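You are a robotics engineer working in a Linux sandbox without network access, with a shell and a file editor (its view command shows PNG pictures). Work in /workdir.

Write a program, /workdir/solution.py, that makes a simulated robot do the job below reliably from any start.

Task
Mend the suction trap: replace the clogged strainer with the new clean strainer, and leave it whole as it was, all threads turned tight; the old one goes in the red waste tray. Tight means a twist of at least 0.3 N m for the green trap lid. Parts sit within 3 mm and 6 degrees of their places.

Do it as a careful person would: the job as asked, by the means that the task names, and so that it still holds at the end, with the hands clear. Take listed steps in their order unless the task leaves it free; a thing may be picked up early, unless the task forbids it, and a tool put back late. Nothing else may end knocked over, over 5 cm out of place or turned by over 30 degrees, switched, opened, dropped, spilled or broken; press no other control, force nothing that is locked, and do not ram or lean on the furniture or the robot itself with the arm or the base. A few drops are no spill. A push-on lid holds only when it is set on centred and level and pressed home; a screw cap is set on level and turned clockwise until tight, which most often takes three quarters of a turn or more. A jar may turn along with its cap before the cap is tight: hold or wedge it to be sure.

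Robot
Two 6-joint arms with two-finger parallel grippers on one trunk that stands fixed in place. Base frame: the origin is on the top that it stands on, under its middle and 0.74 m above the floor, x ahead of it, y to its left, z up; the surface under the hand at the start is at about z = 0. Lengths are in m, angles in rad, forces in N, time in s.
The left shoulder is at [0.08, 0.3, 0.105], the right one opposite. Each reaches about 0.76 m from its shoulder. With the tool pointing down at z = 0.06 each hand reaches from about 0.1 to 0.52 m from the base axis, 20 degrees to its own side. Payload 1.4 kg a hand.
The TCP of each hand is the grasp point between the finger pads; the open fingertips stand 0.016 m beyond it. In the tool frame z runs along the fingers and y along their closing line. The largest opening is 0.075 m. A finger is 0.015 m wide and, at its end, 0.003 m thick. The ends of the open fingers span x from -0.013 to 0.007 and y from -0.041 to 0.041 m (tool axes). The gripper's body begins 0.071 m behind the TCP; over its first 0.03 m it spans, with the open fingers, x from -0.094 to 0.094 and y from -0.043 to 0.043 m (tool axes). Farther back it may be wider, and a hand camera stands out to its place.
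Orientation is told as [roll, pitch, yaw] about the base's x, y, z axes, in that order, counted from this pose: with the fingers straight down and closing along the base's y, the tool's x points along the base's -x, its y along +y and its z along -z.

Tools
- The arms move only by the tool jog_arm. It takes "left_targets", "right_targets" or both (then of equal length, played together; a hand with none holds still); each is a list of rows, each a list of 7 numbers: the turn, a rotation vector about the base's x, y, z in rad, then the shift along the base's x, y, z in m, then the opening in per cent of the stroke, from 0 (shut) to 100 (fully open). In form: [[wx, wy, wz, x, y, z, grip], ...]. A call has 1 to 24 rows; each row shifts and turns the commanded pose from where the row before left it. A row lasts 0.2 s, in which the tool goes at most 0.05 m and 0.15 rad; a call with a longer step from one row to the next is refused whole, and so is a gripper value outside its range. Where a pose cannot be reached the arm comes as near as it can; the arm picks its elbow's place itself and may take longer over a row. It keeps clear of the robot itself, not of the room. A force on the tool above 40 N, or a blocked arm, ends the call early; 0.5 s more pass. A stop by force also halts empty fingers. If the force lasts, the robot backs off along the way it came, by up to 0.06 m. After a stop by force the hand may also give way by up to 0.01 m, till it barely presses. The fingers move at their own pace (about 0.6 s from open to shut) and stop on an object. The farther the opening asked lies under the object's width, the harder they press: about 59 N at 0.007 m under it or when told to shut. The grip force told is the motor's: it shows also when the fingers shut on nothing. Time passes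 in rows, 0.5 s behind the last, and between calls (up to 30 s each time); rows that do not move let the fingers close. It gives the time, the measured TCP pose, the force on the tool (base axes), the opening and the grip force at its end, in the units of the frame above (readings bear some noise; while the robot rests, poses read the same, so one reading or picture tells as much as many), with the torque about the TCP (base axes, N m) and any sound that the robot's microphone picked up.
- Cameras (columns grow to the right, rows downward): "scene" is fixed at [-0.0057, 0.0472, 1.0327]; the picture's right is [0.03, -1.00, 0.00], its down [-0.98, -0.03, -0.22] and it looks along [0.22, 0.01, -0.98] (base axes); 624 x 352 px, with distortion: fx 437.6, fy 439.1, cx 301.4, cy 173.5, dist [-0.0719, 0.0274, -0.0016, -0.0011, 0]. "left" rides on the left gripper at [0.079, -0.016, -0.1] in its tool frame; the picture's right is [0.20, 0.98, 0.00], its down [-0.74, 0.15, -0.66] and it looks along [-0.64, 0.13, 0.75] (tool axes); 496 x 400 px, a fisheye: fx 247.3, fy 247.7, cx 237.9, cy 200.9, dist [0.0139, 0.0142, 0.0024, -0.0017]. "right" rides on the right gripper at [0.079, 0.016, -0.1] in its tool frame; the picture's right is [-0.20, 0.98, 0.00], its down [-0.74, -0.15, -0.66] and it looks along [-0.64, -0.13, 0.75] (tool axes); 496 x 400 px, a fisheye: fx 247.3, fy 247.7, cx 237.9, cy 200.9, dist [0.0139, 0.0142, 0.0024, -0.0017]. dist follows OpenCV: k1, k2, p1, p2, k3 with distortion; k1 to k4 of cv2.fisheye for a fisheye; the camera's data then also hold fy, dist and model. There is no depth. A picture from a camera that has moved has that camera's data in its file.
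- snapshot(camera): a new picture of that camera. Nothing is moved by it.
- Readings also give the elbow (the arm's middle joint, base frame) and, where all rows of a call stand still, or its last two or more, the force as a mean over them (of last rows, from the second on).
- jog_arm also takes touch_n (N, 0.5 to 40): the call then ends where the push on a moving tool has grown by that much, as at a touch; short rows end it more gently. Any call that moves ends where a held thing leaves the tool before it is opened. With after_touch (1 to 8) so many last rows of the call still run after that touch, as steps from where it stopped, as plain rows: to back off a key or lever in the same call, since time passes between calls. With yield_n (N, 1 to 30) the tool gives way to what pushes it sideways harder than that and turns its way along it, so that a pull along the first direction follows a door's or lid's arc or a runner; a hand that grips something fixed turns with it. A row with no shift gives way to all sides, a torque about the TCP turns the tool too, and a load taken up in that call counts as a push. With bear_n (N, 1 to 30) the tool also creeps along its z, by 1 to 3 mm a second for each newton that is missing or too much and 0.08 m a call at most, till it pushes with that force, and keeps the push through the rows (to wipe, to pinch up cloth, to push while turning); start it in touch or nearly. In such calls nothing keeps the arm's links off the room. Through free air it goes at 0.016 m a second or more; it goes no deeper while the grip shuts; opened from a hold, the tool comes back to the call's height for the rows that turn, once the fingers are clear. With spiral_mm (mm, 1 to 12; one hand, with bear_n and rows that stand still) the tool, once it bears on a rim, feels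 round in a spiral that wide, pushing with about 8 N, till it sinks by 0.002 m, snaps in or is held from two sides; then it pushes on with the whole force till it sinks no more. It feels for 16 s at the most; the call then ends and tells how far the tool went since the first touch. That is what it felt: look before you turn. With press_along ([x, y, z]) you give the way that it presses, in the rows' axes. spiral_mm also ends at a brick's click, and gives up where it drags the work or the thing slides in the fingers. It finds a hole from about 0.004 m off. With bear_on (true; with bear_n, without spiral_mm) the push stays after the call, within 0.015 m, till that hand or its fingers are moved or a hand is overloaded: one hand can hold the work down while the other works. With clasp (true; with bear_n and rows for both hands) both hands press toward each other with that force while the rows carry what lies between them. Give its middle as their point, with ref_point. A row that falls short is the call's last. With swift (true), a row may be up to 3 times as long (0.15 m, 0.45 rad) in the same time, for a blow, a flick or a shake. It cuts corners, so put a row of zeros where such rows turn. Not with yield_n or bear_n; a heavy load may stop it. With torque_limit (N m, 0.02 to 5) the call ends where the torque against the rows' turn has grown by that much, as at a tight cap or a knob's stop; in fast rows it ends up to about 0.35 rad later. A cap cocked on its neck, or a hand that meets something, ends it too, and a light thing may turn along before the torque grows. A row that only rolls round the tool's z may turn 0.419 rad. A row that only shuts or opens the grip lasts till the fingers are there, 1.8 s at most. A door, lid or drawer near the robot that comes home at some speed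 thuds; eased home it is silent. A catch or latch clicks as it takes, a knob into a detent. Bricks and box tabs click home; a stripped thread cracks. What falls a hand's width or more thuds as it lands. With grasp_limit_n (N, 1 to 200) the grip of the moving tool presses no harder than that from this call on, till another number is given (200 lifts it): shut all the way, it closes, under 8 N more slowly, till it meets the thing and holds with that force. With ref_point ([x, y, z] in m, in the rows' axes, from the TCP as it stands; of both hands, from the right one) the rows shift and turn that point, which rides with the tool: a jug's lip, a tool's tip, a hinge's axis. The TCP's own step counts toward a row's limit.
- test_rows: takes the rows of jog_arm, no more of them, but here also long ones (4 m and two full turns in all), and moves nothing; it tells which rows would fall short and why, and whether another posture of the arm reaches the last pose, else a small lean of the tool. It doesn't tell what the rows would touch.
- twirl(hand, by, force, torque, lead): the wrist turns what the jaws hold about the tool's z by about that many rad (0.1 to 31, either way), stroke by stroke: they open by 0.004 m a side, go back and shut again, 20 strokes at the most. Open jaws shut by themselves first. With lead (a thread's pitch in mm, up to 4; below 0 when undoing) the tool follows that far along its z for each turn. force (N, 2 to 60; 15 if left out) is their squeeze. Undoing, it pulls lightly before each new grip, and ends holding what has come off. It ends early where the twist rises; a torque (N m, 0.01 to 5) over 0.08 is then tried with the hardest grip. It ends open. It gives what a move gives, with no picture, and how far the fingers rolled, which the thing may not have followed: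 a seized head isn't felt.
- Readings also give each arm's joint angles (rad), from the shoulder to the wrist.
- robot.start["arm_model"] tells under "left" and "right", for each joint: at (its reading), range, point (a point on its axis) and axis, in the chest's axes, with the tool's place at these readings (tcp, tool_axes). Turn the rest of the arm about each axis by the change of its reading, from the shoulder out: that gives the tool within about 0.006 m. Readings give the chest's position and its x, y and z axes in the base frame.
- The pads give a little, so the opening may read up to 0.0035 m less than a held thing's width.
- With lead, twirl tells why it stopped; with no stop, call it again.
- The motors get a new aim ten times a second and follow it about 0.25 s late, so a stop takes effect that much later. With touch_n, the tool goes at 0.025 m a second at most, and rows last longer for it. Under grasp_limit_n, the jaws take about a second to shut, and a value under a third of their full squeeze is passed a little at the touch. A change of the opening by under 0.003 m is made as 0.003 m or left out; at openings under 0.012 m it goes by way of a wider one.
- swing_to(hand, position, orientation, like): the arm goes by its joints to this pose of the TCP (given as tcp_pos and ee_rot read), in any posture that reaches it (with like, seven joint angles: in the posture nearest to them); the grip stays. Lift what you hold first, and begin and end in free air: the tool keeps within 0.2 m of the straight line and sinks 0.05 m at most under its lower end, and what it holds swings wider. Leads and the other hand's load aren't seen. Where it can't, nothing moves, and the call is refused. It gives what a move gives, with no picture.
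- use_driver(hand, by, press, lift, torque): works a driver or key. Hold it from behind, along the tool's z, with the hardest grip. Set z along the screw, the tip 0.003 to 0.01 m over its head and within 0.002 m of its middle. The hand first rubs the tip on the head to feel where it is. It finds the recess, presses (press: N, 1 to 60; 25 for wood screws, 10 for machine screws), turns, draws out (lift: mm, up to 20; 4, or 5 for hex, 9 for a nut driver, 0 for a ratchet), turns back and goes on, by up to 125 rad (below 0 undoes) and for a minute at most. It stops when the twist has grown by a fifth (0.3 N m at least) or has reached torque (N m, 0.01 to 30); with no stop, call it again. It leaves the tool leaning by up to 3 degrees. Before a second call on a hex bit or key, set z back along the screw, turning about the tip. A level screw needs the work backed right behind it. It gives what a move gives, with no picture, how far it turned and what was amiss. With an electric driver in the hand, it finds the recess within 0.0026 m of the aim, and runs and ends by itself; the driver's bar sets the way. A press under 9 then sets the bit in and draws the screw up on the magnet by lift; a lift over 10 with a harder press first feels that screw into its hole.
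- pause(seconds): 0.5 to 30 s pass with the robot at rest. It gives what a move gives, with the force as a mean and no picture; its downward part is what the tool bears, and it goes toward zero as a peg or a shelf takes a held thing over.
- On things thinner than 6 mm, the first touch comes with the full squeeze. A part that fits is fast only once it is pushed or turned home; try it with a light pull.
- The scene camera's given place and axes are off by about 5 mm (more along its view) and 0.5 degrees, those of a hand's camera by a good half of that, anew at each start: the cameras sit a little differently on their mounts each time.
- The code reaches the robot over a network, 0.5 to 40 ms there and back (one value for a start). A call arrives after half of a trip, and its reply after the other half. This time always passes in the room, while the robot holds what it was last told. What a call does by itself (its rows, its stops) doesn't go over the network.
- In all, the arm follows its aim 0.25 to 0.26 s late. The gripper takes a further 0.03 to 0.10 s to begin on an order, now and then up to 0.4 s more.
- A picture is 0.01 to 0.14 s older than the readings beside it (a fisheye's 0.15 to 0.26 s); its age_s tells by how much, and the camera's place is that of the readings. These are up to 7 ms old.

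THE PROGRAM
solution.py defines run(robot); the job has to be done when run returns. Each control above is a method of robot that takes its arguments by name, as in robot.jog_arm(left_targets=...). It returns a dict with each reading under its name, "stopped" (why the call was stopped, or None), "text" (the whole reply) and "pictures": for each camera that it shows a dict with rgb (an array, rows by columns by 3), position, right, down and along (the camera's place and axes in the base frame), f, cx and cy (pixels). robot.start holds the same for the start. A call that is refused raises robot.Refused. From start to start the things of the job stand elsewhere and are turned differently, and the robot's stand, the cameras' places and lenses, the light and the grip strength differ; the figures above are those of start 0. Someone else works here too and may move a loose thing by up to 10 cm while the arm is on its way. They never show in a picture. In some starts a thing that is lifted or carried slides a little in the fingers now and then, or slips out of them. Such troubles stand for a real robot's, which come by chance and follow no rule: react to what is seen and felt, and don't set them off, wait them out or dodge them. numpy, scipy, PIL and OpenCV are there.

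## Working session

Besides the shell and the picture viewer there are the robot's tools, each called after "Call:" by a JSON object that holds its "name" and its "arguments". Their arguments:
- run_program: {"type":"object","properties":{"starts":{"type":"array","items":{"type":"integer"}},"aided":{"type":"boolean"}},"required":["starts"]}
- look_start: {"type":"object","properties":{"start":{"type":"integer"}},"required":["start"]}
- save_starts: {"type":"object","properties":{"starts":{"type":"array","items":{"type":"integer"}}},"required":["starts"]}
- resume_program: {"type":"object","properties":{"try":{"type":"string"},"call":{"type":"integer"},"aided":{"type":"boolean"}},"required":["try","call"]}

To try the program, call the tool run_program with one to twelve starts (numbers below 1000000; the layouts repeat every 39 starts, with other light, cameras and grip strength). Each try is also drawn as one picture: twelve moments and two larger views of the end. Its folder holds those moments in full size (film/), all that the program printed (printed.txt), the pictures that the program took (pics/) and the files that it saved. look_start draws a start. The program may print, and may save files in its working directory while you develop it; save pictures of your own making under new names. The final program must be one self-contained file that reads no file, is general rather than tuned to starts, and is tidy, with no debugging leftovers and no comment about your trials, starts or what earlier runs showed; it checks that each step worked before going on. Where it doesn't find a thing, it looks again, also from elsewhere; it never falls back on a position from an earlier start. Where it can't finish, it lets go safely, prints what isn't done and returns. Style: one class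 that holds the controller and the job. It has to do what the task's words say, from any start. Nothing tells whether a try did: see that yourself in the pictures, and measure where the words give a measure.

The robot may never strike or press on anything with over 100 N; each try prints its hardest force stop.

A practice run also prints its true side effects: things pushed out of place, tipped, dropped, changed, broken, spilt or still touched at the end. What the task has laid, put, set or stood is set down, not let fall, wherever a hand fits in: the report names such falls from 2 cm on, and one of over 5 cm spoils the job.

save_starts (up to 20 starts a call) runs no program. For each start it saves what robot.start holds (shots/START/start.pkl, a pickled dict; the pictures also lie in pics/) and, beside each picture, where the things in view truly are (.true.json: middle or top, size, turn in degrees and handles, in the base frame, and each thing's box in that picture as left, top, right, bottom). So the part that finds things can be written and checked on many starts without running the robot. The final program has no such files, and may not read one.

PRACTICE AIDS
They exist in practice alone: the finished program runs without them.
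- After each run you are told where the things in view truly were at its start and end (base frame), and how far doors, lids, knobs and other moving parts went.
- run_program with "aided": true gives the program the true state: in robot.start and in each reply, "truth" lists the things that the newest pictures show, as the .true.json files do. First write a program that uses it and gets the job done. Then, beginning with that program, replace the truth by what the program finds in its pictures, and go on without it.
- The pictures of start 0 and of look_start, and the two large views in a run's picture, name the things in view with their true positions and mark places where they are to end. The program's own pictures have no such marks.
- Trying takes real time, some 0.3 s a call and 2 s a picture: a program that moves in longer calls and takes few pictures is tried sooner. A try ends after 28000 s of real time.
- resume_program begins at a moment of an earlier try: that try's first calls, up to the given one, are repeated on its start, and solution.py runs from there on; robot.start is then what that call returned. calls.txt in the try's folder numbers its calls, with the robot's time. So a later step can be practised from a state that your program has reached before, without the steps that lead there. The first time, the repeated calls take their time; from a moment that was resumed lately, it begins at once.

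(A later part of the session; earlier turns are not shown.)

```bash
cd /workdir && ls && cat exlib.py && cat vis0.py && cat mont.py && ls runs
```

```text
e1.py
e2.py
e3.py
e4.py
e5.py
e6.py
exlib.py
kin.py
mk.sh
mont.py
pics
plot.py
runs
shots
solution.py
start0
summ.py
t1.py
t2.py
t3.py
t4.py
t5.py
vis0.py
viz
import numpy as np, pickle
from scipy.spatial.transform import Rotation as Rot
R0=np.diag([-1.,1,-1])
def rz(a): return Rot.from_rotvec([0,0,a]).as_matrix()
def ry(a): return Rot.from_rotvec([0,a,0]).as_matrix()
def ori(yaw,lean=0): return rz(yaw)@ry(-lean)@R0
class X:
    def __init__(s,robot):
        s.r=robot; s.last=robot.start; s.log=[]; s.grip={h:100*min(1,robot.start[h+'_width']/.075) for h in ('left','right')}
    def pose(s,h): return np.array(s.last[h+'_tcp_pos']), Rot.from_euler('xyz',s.last[h+'_ee_rot']).as_matrix()@R0
    def call(s,name,h='left',verbose=False,**k):
        o=getattr(s.r,name)(**k)
        if h+'_tcp_pos' in o:
            s.last=o
            print(name,'t',o['clock'],'p',o[h+'_tcp_pos'],'r',o[h+'_ee_rot'],'F',o[h+'_wrist_force'],'M',o[h+'_moment'],'w',o[h+'_width'],o[h+'_grasp_force'],'stop',o['stopped'], list(o.get('pictures',{})))
        ex=[l for l in o['text'].split('\n') if not l.startswith(('left_','right_','chest','clock'))]
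        ex=[l for l in ex if 'joints allow' not in l]
        if ex or verbose: print('    TEXT',o['text'] if verbose else ex)
        s.log.append((name,k,o)); return o
    def rel(s,h,dp=(0,0,0),dw=(0,0,0),n=None,grip=None,**k):
        dp=np.array(dp,float);dw=np.array(dw,float)
        if grip is not None: s.grip[h]=grip
        n=n or int(max(1,np.ceil(np.linalg.norm(dp)/.03),np.ceil(np.linalg.norm(dw)/.12)))
        return s.call('jog_arm',h,**{h+'_targets':[[*(dw/n),*(dp/n),s.grip[h]]]*n},**k)
    def go(s,h,p,R=None,**k):
        p0,Rr=s.pose(h)
        dw=Rot.from_matrix(R@Rr.T).as_rotvec() if R is not None else np.zeros(3)
        return s.rel(h,np.array(p)-p0,dw,**k)
    def snap(s,c):
        o=s.r.snapshot(camera=c); s.log.append(('snap',c,o)); print('snap',c,len(s.log)-1); return o
    def save(s): pickle.dump(s.log,open('log.pkl','wb'))
def thing(o,n):
    T=o['truth']
    if isinstance(T,dict): T=T.get('things',T)
    return [t for t in T if t['name']==n and 'centre' in t][0]
def show(o,names=('lid','strainer','trap','blue')):
    for t in o['truth']:
        if any(n in t['name'] for n in names) and 'cassette' not in t['name'] and 'mirror' not in t['name']: print('   TRUE',t)
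def brief(o,names=('lid','strainer','trap','blue')):
    for t in o['truth']:
        if 'centre' in t and any(n in t['name'] for n in names) and 'cassette' not in t['name'] and 'mirror' not in t['name']: print('   TRUE',t['name'],t['centre'],t['yaw'],t['tilt'],t['foot_top_z'])
def rx(a): return Rot.from_rotvec([a,0,0]).as_matrix()
class Kin:
    def __init__(s,m,chest):
        idx=[0,1,3,4,5,6]
        ax=np.array(m['axis'])[idx]; pt=np.array(m['point'])[idx]; at=np.array(m['at'])[idx]
        s.lim=np.array(m['range'])[idx]
        home=np.array([0,0,1,1,1,0])*np.pi/2
        R=np.eye(3);t=np.zeros(3);A=[];P=[]
        for a,p,d in zip(ax,pt,home-at):
            a=a/np.linalg.norm(a)
            A.append(R@a);P.append(R@p+t+chest)
            r=Rot.from_rotvec(a*d).as_matrix(); t=t+R@(p-r@p); R=R@r
        s.A=np.round(A);s.P=np.array(P); s.tcp=R@np.array(m['tcp'])+t+chest; s.Rt=R@np.array(m['tool_axes']).T
        s.home=home
        s.W=np.array([P[5][0],P[5][1],P[4][2]])
    def fk(s,q,full=False):
        R=np.eye(3);t=np.zeros(3);A=[];P=[]
        for a,p,d in zip(s.A,s.P,q-s.home):
            A.append(R@a);P.append(R@p+t)
            r=Rot.from_rotvec(a*d).as_matrix(); t=t+R@(p-r@p); R=R@r
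        p=R@s.tcp+t
        if full:
            A=np.array(A);P=np.array(P)
            return p,R@R0,np.vstack([np.cross(A,p-P).T,A.T])
        return p,R@R0
    def ik(s,p,R):
        M=R@R0; w=p+M@(s.W-s.tcp)-s.P[0]
        a=np.arctan2(w[1],w[0]); M=rz(-a)@M
        phi=np.arctan2(M[0,2],M[2,2]); b=-np.arcsin(M[1,2]); c=np.arctan2(M[1,0],M[1,1])
        v=np.array([np.hypot(w[0],w[1]),0,w[2]])+s.P[0]-s.P[1]-ry(phi)@(s.W-s.P[3])
        u=s.P[2]-s.P[1]; f=s.P[3]-s.P[2]
        l1=np.hypot(u[0],u[2]);l2=np.hypot(f[0],f[2]);d=np.hypot(v[0],v[2])
        k=(d*d-l1*l1-l2*l2)/(2*l1*l2)
        if abs(k)>1: return None
        e=np.arccos(k); up=np.arctan2(v[0],v[2])-np.arctan2(l2*np.sin(e),l1+l2*k)
        q2=up-np.arctan2(u[0],u[2]); q4=up+e-np.arctan2(f[0],f[2])-q2
        return s.home+np.array([a*s.A[0][2],q2,q4,phi-q2-q4,b*s.A[4][0],c*s.A[5][2]])
    def margin(s,q): return -1 if q is None else min((q-s.lim[:,0]).min(),(s.lim[:,1]-q).min())
def Q(o,h='left'): return np.array(o[h+'_joint angles'])[[0,1,3,4,5,6]]
import numpy as np, cv2, pickle, json
def project(c,P):
    P=np.asarray(P,float); x,y,z=P[...,0],P[...,1],P[...,2]; k=c['dist']
    if c['model']=='fisheye':
        r=np.hypot(x,y)+1e-12; t=np.arctan2(r,z); t2=t*t
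        s=t*(1+t2*(k[0]+t2*(k[1]+t2*(k[2]+t2*k[3]))))/r; a,b=x*s,y*s
    else:
        x,y=x/z,y/z; r2=x*x+y*y; s=1+r2*(k[0]+r2*(k[1]+r2*k[4]))
        a=x*s+2*k[2]*x*y+k[3]*(r2+2*x*x); b=y*s+k[2]*(r2+2*y*y)+2*k[3]*x*y
    return np.stack([c['f']*a+c['cx'],c['fy']*b+c['cy']],-1)
def camR(c): return np.array([c['right'],c['down'],c['along']]).T
def table_colour(rgb):
    im=cv2.resize(rgb,None,fx=.25,fy=.25,interpolation=cv2.INTER_AREA).reshape(-1,3).astype(float)+1
    a=np.log(im[:,0]/im[:,1]); b=np.log(im[:,2]/im[:,1])
    m=(a<-.09)&(a>-.55)&(b-a>.04)&(b<.3)&(im[:,1]>70)
    return np.median(im[m],0),m.mean()
def table_colour(c):
    g=np.stack(np.meshgrid(np.arange(.02,.46,.01),np.arange(-.25,.7,.01),[0.]),-1).reshape(-1,3)
    P=(g-c['position'])@camR(c); u=project(c,P[P[:,2]>.02]).round().astype(int)
    H,W=c['rgb'].shape[:2]; u=u[(u[:,0]>=0)&(u[:,0]<W)&(u[:,1]>=0)&(u[:,1]<H)]
    im=cv2.blur(c['rgb'].astype(np.float32),(5,5))[u[:,1],u[:,0]]+1
    a=np.log(im[:,0]/im[:,1]); b=np.log(im[:,2]/im[:,1])
    m=(a<-.06)&(a>-.5)&(abs(b)<.3)&(im[:,1]>75)
    return np.median(im[m],0),m.sum()
import sys,cv2,numpy as np,glob
def mont(files,out,cols=3,sc=1.0):
    ims=[]
    for f in files:
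        im=cv2.imread(f); im=cv2.resize(im,None,fx=sc,fy=sc,interpolation=cv2.INTER_CUBIC if sc>1 else cv2.INTER_AREA)
        cv2.putText(im,f.split('/')[-1][:-4],(5,im.shape[0]-8),0,.6,(0,255,255),2); ims.append(im)
    H=max(i.shape[0] for i in ims);W=max(i.shape[1] for i in ims)
    ims=[cv2.copyMakeBorder(i,0,H-i.shape[0],0,W-i.shape[1],0) for i in ims]
    while len(ims)%cols: ims.append(np.zeros_like(ims[0]))
    cv2.imwrite(out,np.vstack([np.hstack(ims[i:i+cols]) for i in range(0,len(ims),cols)]))
if __name__=='__main__':
    mont(sys.argv[3:],'viz/m.png',int(sys.argv[1]),float(sys.argv[2]))
002_start1
004_start0
005_start0
006_start0
007_start0
008_start0
009_start0
010_start0
010_start13
010_start26
010_start33
010_start34
```

View /workdir/start0/pics/000_scene.png

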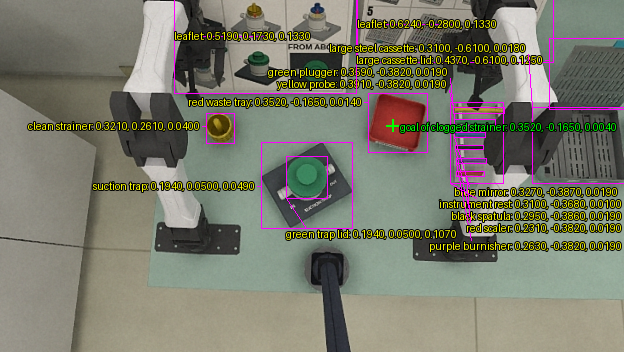

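```bash
cd /workdir && cat e6.py && ls runs/010_start0/pics | head -60 | tr '\n' ' ' && ls runs/00[4-9]_start0/pics | grep png | tr '\n' ' ' && python3 mont.py 4 0.8 $(ls runs/010_start0/pics/*left.png | head -16)
```

```text
def run(robot):
    x=X(robot); h='left'; st=robot.start
    k=Kin(st['arm_model'][h],np.array(st['chest position']))
    c=np.array(thing(st,'suction trap')['centre']); c[2]=0
    p,R=x.pose(h)
    b=k.P[0]*[1,1,0]; u=(p-b)*[1,1,0]; u/=np.linalg.norm(u)
    yaw=np.arctan2(u[1],u[0])
    x.go(h,b+u*.29+[0,0,.19],ori(yaw,.17))
    cp,cR=b+u*.28+[0,0,.20],ori(yaw,.2)
    x.call('swing_to',hand=h,position=list(cp),orientation=list(Rot.from_matrix(cR@R0).as_euler('xyz')))
    rec=[]
    def go(p,R,grip=None):
        nonlocal cp,cR
        dw=Rot.from_matrix(R@cR.T).as_rotvec()
        for t in np.linspace(0,1,8):
            if k.margin(k.ik(cp+(p-cp)*t,Rot.from_rotvec(dw*t).as_matrix()@cR))<.02: return False
        o=x.rel(h,p-cp,dw,grip=grip); cp,cR=p,R
        rec.append(('move',k.ik(p,R),Q(o),o[h+'_wrist_force'],o[h+'_moment']))
        return True
    def pause(t):
        o=x.call('pause',seconds=t); rec.append(('pause',k.ik(cp,cR),Q(o),o[h+'_wrist_force'],o[h+'_moment']))
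    pause(.5)
    rng=np.random.default_rng(1); n=0; tries=0
    yaw0=np.arctan2(*(c-b)[[1,0]]); u=(c-b)/np.linalg.norm(c-b)
    while n<22 and tries<3000:
        tries+=1
        far=n>=14
        p=c+[*rng.uniform(-1,1,2)*(.13 if far else .03),rng.uniform(.16,.22)]-(u*.08 if far else 0)
        if np.linalg.norm(p[:2]-b[:2])<.2 or p[0]>.41 or p[0]<.15: continue
        R=ori(yaw0+rng.uniform(-1.3,1.3),rng.uniform(0,.45))
        if not go(p,R,grip=[100,70,40,15][n%4]): continue
        n+=1
        pause(.5); pause(1.5)
        x.snap(h)
    for d in [(0,0,.002)]*5+[(0,0,-.002)]*8+[tuple(u*.002)]*8+[tuple(-u*.002)]*8+[(u[1]*.002,-u[0]*.002,0)]*8+[(-u[1]*.002,u[0]*.002,0)]*8:
        go(cp+d,cR)
    x.log.append(('rec',st,rec))
    x.save()
000_left.json 000_left.png 000_right.json 000_right.png 000_scene.json 000_scene.png 008_left.json 008_left.png 013_left.json 013_left.png 018_left.json 018_left.png 023_left.json 023_left.png 028_left.json 028_left.png 033_left.json 033_left.png 038_left.json 038_left.png 043_left.json 043_left.png 048_left.json 048_left.png 053_left.json 053_left.png 058_left.json 058_left.png 063_left.json 063_left.png 068_left.json 068_left.png 073_left.json 073_left.png 078_left.json 078_left.png 082_left.json 082_left.png 087_left.json 087_left.png 092_left.json 092_left.png 097_left.json 097_left.png 102_left.json 102_left.png 107_left.json 107_left.png 111_left.json 111_left.png 000_left.png 000_right.png 000_scene.png 006_left.png 010_left.png 011_scene.png 013_left.png 014_scene.png 016_left.png 019_left.png 020_scene.png 023_left.png 026_left.png 028_left.png 030_left.png 032_left.png 034_left.png 037_left.png 039_left.png 041_left.png 043_left.png 045_left.png 048_left.png 049_scene.png 045_left.png 049_left.png 053_left.png 055_left.png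 058_left.png 060_left.png 062_left.png 064_left.png 066_left.png 069_left.png 071_left.png 072_scene.png 068_left.png 072_left.png 076_left.png 078_left.png 080_left.png 083_left.png 085_left.png 087_left.png 089_left.png 091_left.png 093_left.png 094_scene.png 096_left.png 099_left.png 102_left.png 105_left.png 108_left.png 110_left.png 112_left.png 115_left.png 118_left.png 120_left.png 122_left.png 125_left.png 126_scene.png 127_left.png 130_left.png 132_left.png 136_left.png 138_left.png 140_left.png 143_left.png 145_left.png 148_left.png 150_left.png 152_left.png 154_left.png 157_left.png 161_left.png 163_left.png 165_left.png 167_left.png 168_scene.png 
```

View /workdir/viz/m.png

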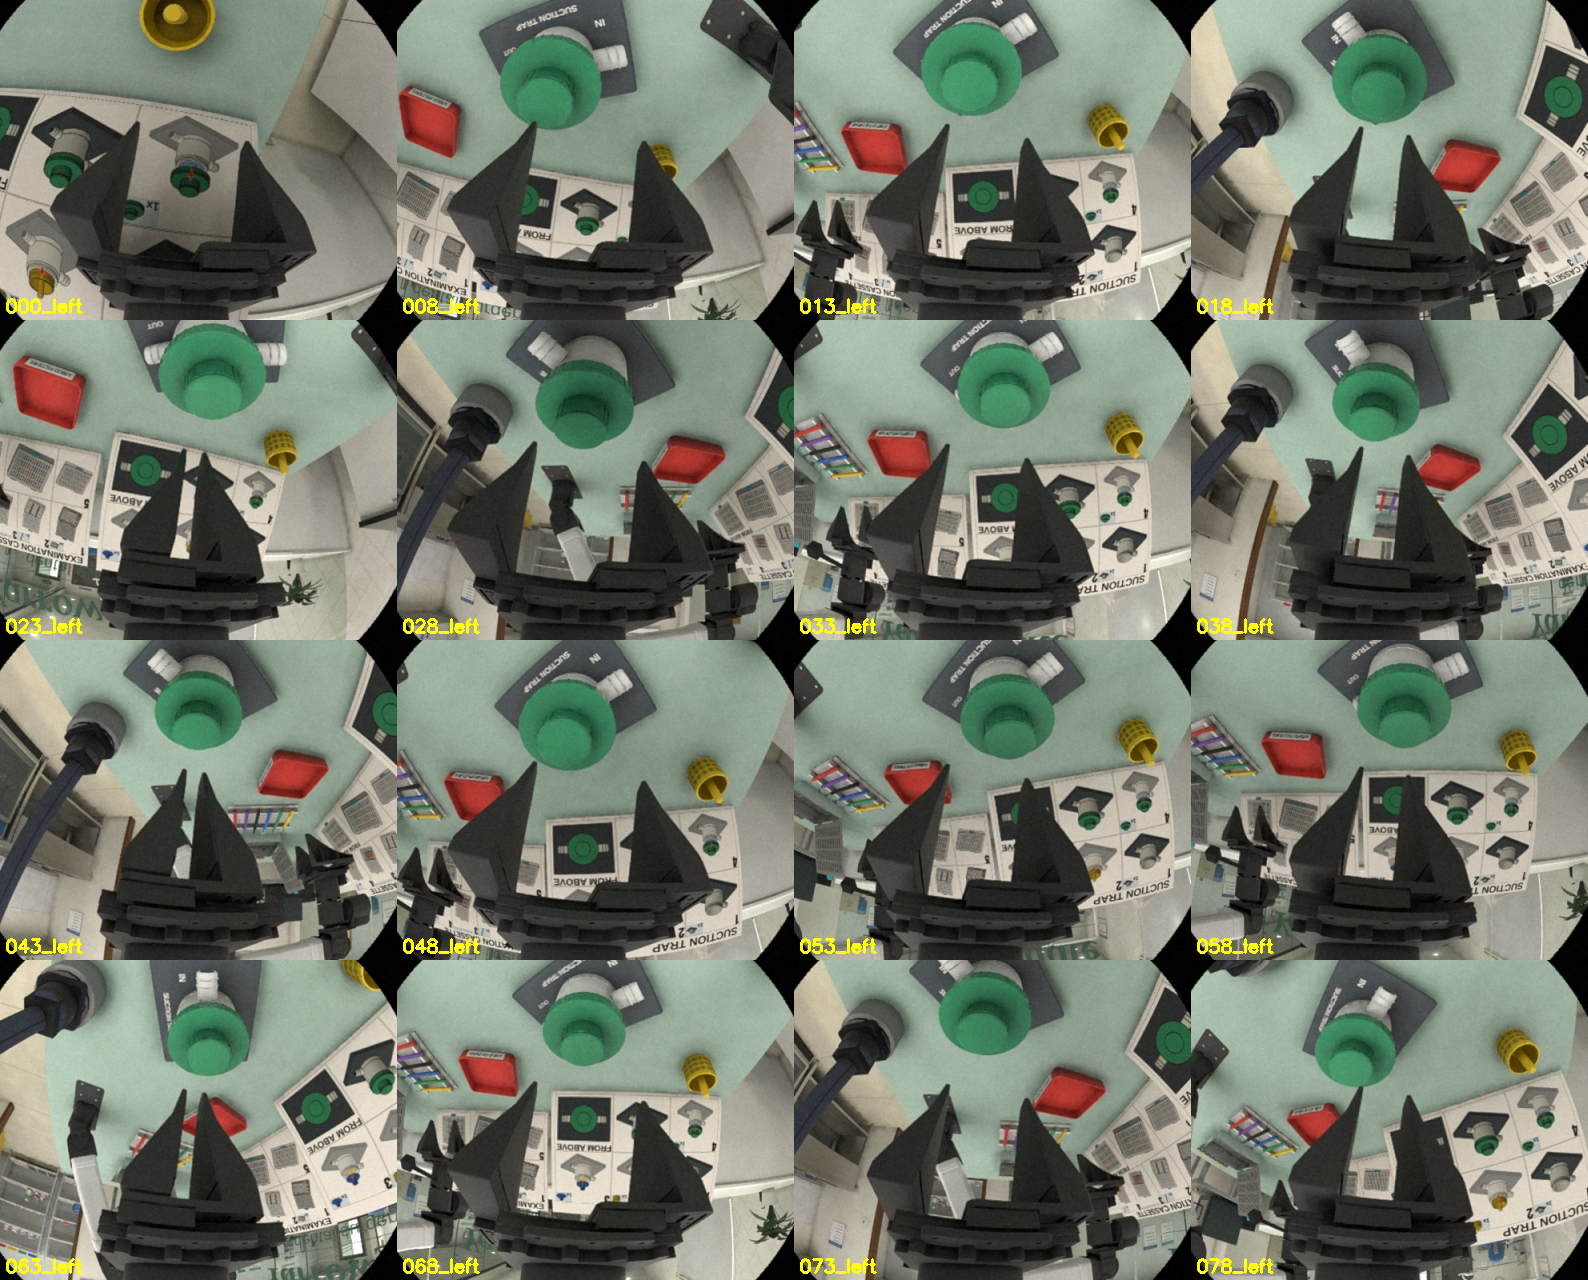

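```bash
cd /workdir && python3 mont.py 4 0.8 runs/007_start0/pics/{068,080,089,093}_left.png runs/008_start0/pics/{096,102,110,125}_left.png runs/009_start0/pics/{127,132,138,143,148,152,157,163}_left.png 2>&1 | tail -3; ls runs/008_start0/pics | grep png | tr '\n' ' '; ls runs/007_start0/pics | grep png | tr '\n' ' '
```

```text
096_left.png 099_left.png 102_left.png 105_left.png 108_left.png 110_left.png 112_left.png 115_left.png 118_left.png 120_left.png 122_left.png 125_left.png 126_scene.png 068_left.png 072_left.png 076_left.png 078_left.png 080_left.png 083_left.png 085_left.png 087_left.png 089_left.png 091_left.png 093_left.png 094_scene.png 
```

View /workdir/viz/m.png

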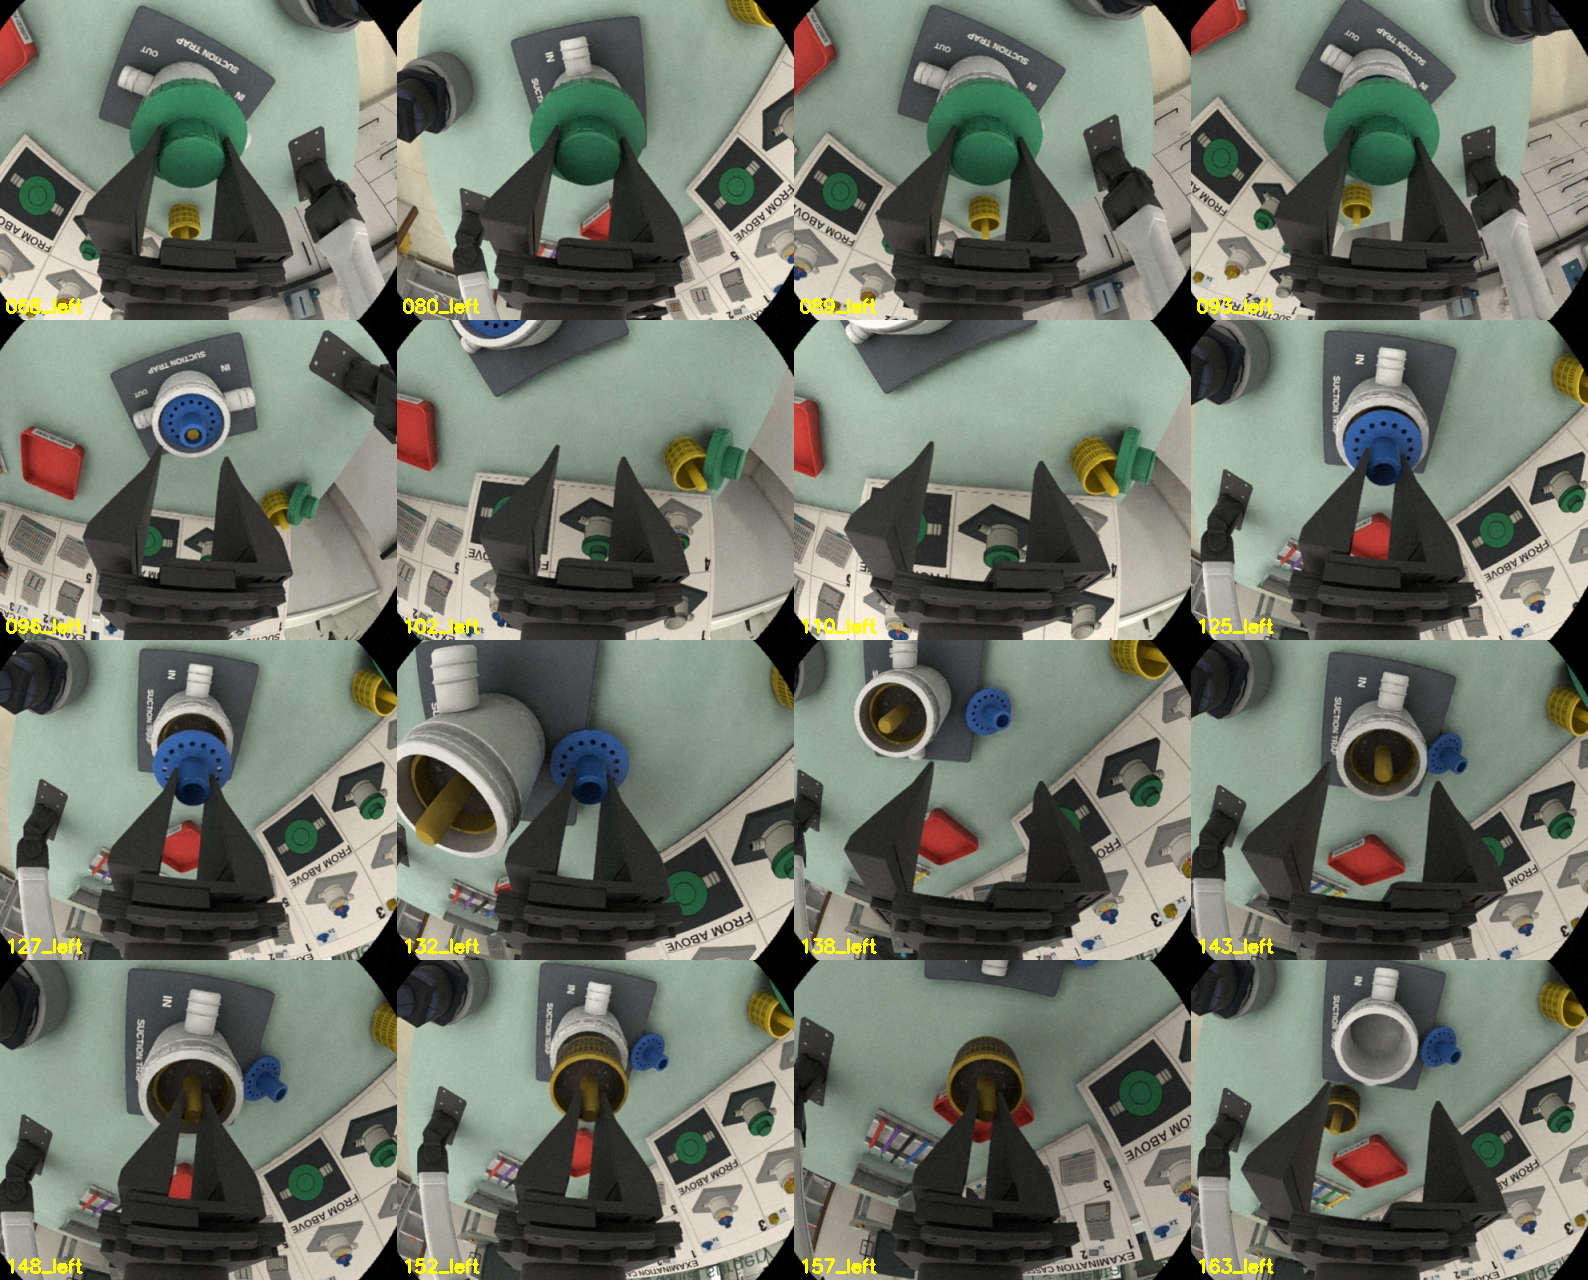

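```bash
cd /workdir && cat > crop.py <<'E'
import cv2,numpy as np,sys
def crops(items,out='viz/m.png',cols=3,S=520):
    ims=[]
    for f,x,y,h in items:
        im=cv2.imread(f) if isinstance(f,str) else f
        im=cv2.copyMakeBorder(im,300,300,300,300,0)[y-h+300:y+h+300,x-h+300:x+h+300]
        ims.append(cv2.resize(im,(S,S),interpolation=cv2.INTER_CUBIC))
    while len(ims)%cols: ims.append(np.zeros_like(ims[0]))
    cv2.imwrite(out,np.vstack([np.hstack(ims[i:i+cols]) for i in range(0,len(ims),cols)]))
E
python3 -c "
from crop import *
crops([('runs/007_start0/pics/093_left.png',240,140,105),('runs/009_start0/pics/132_left.png',130,150,140),('runs/009_start0/pics/152_left.png',240,120,90),('runs/009_start0/pics/163_left.png',250,100,90),('runs/008_start0/pics/110_left.png',400,175,60),('runs/008_start0/pics/125_left.png',240,140,90)])"
```

```text
(no output)
```

View /workdir/viz/m.png

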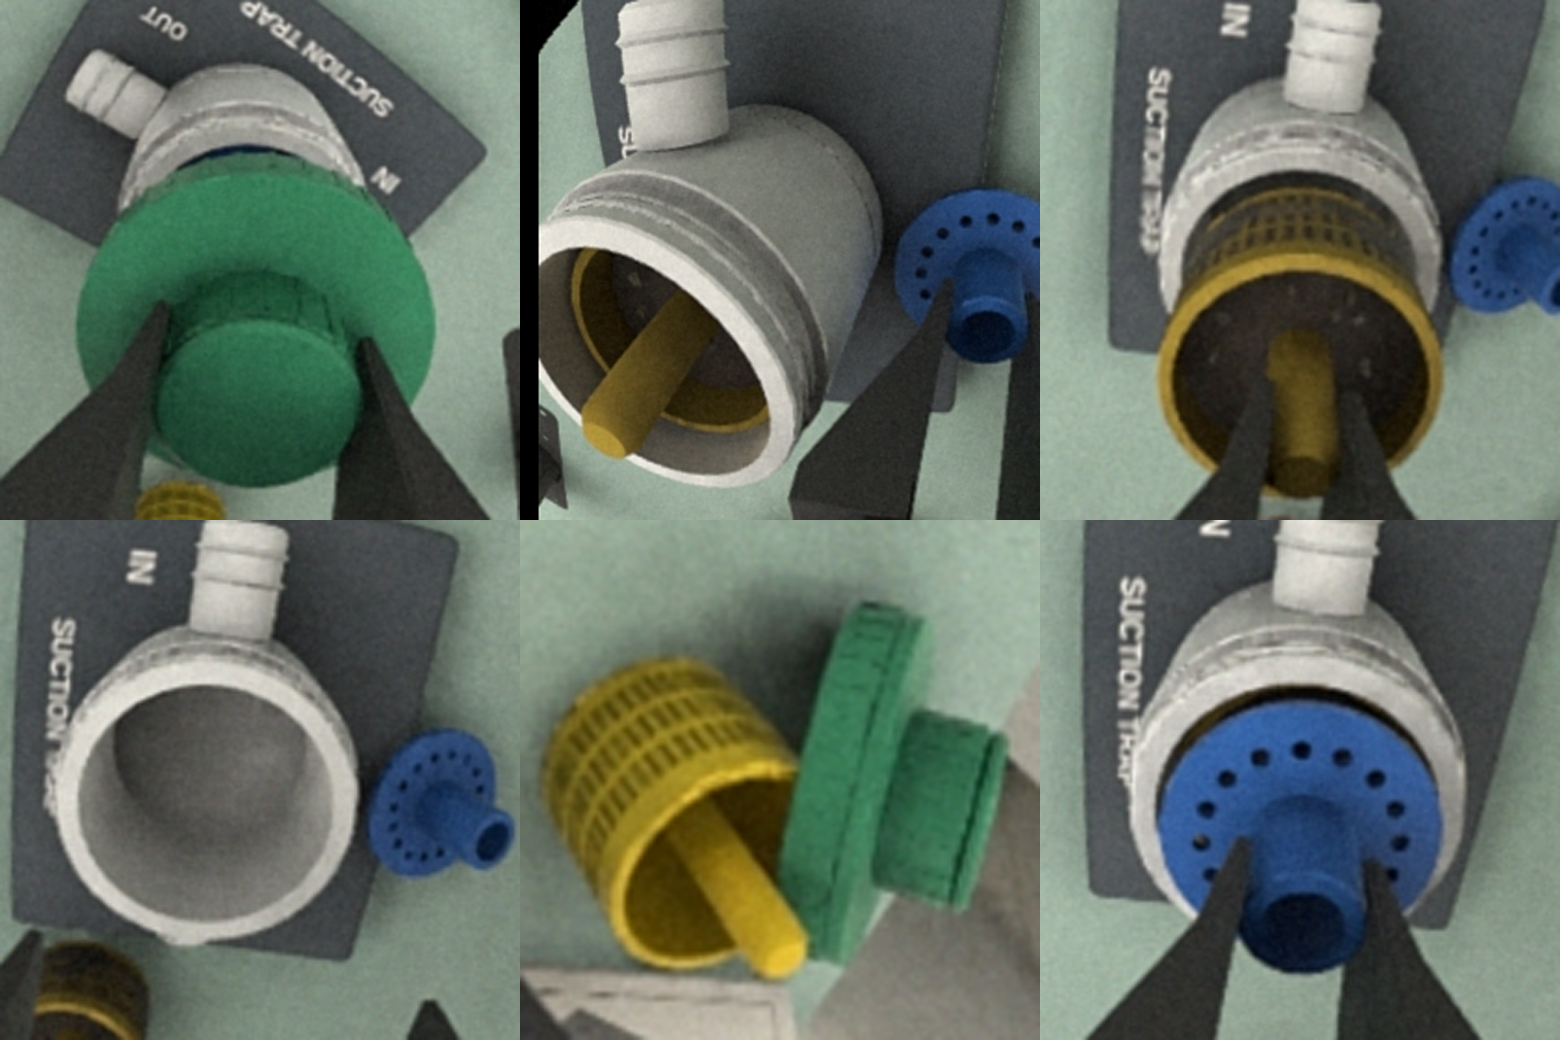

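```bash
cd /workdir && python3 - <<'E'
import json,glob,numpy as np,cv2
S={}
for s in range(40):
    for t in json.load(open(f'shots/{s}/pics/000_scene.true.json'))['things']:
        if 'size' in t and any(k in t['name'] for k in('trap','strainer','tray','blue','baffle')): S.setdefault(t['name'],set()).add(tuple(t['size']))
print(S)
import pickle
ims=[]
for st,idx in ((0,[0,1,2,3]),(26,[4,5,6,7])):
    L=pickle.load(open(f'runs/010_start{st}/log.pkl','rb'))
    sn=[(i,l) for i,l in enumerate(L) if l[0]=='snap']
    for w in range(4):
        # darkest-stable picture: per-pixel max over the views of one opening
        st_=np.max([l[2]['pictures']['left']['rgb'] for k,(i,l) in enumerate(sn) if k%4==w],0)
        print(st,w,[L[i-1][2]['left_width'] for k,(i,l) in enumerate(sn) if k%4==w])
        ims.append((255*(st_/255.)**.6).astype(np.uint8)[...,::-1])
from crop import *
crops([(ims[k],240,260,180) for k in (0,2,3,4,6,7)])
E
```

```text
{'suction trap': {(0.17, 0.14, 0.098)}, 'clean strainer': {(0.06, 0.06, 0.079)}, 'green trap lid': {(0.088, 0.088, 0.043)}, 'red waste tray': {(0.12, 0.12, 0.028), (0.11, 0.11)}, 'blue mirror': {(0.163, 0.018, 0.01)}}
0 0 [0.075, 0.0748, 0.0748, 0.0743, 0.075, 0.075]
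0 1 [0.0531, 0.0528, 0.0528, 0.0524, 0.0531, 0.0531]
0 2 [0.03, 0.0298, 0.0298, 0.0304, 0.03]
0 3 [0.0111, 0.0108, 0.0108, 0.0113, 0.0111]
26 0 [0.0749, 0.0749, 0.0746, 0.0749, 0.0749, 0.0749]
26 1 [0.053, 0.053, 0.0526, 0.053, 0.0528, 0.053]
26 2 [0.03, 0.03, 0.0295, 0.03, 0.03]
26 3 [0.011, 0.011, 0.0115, 0.011, 0.0108]
```

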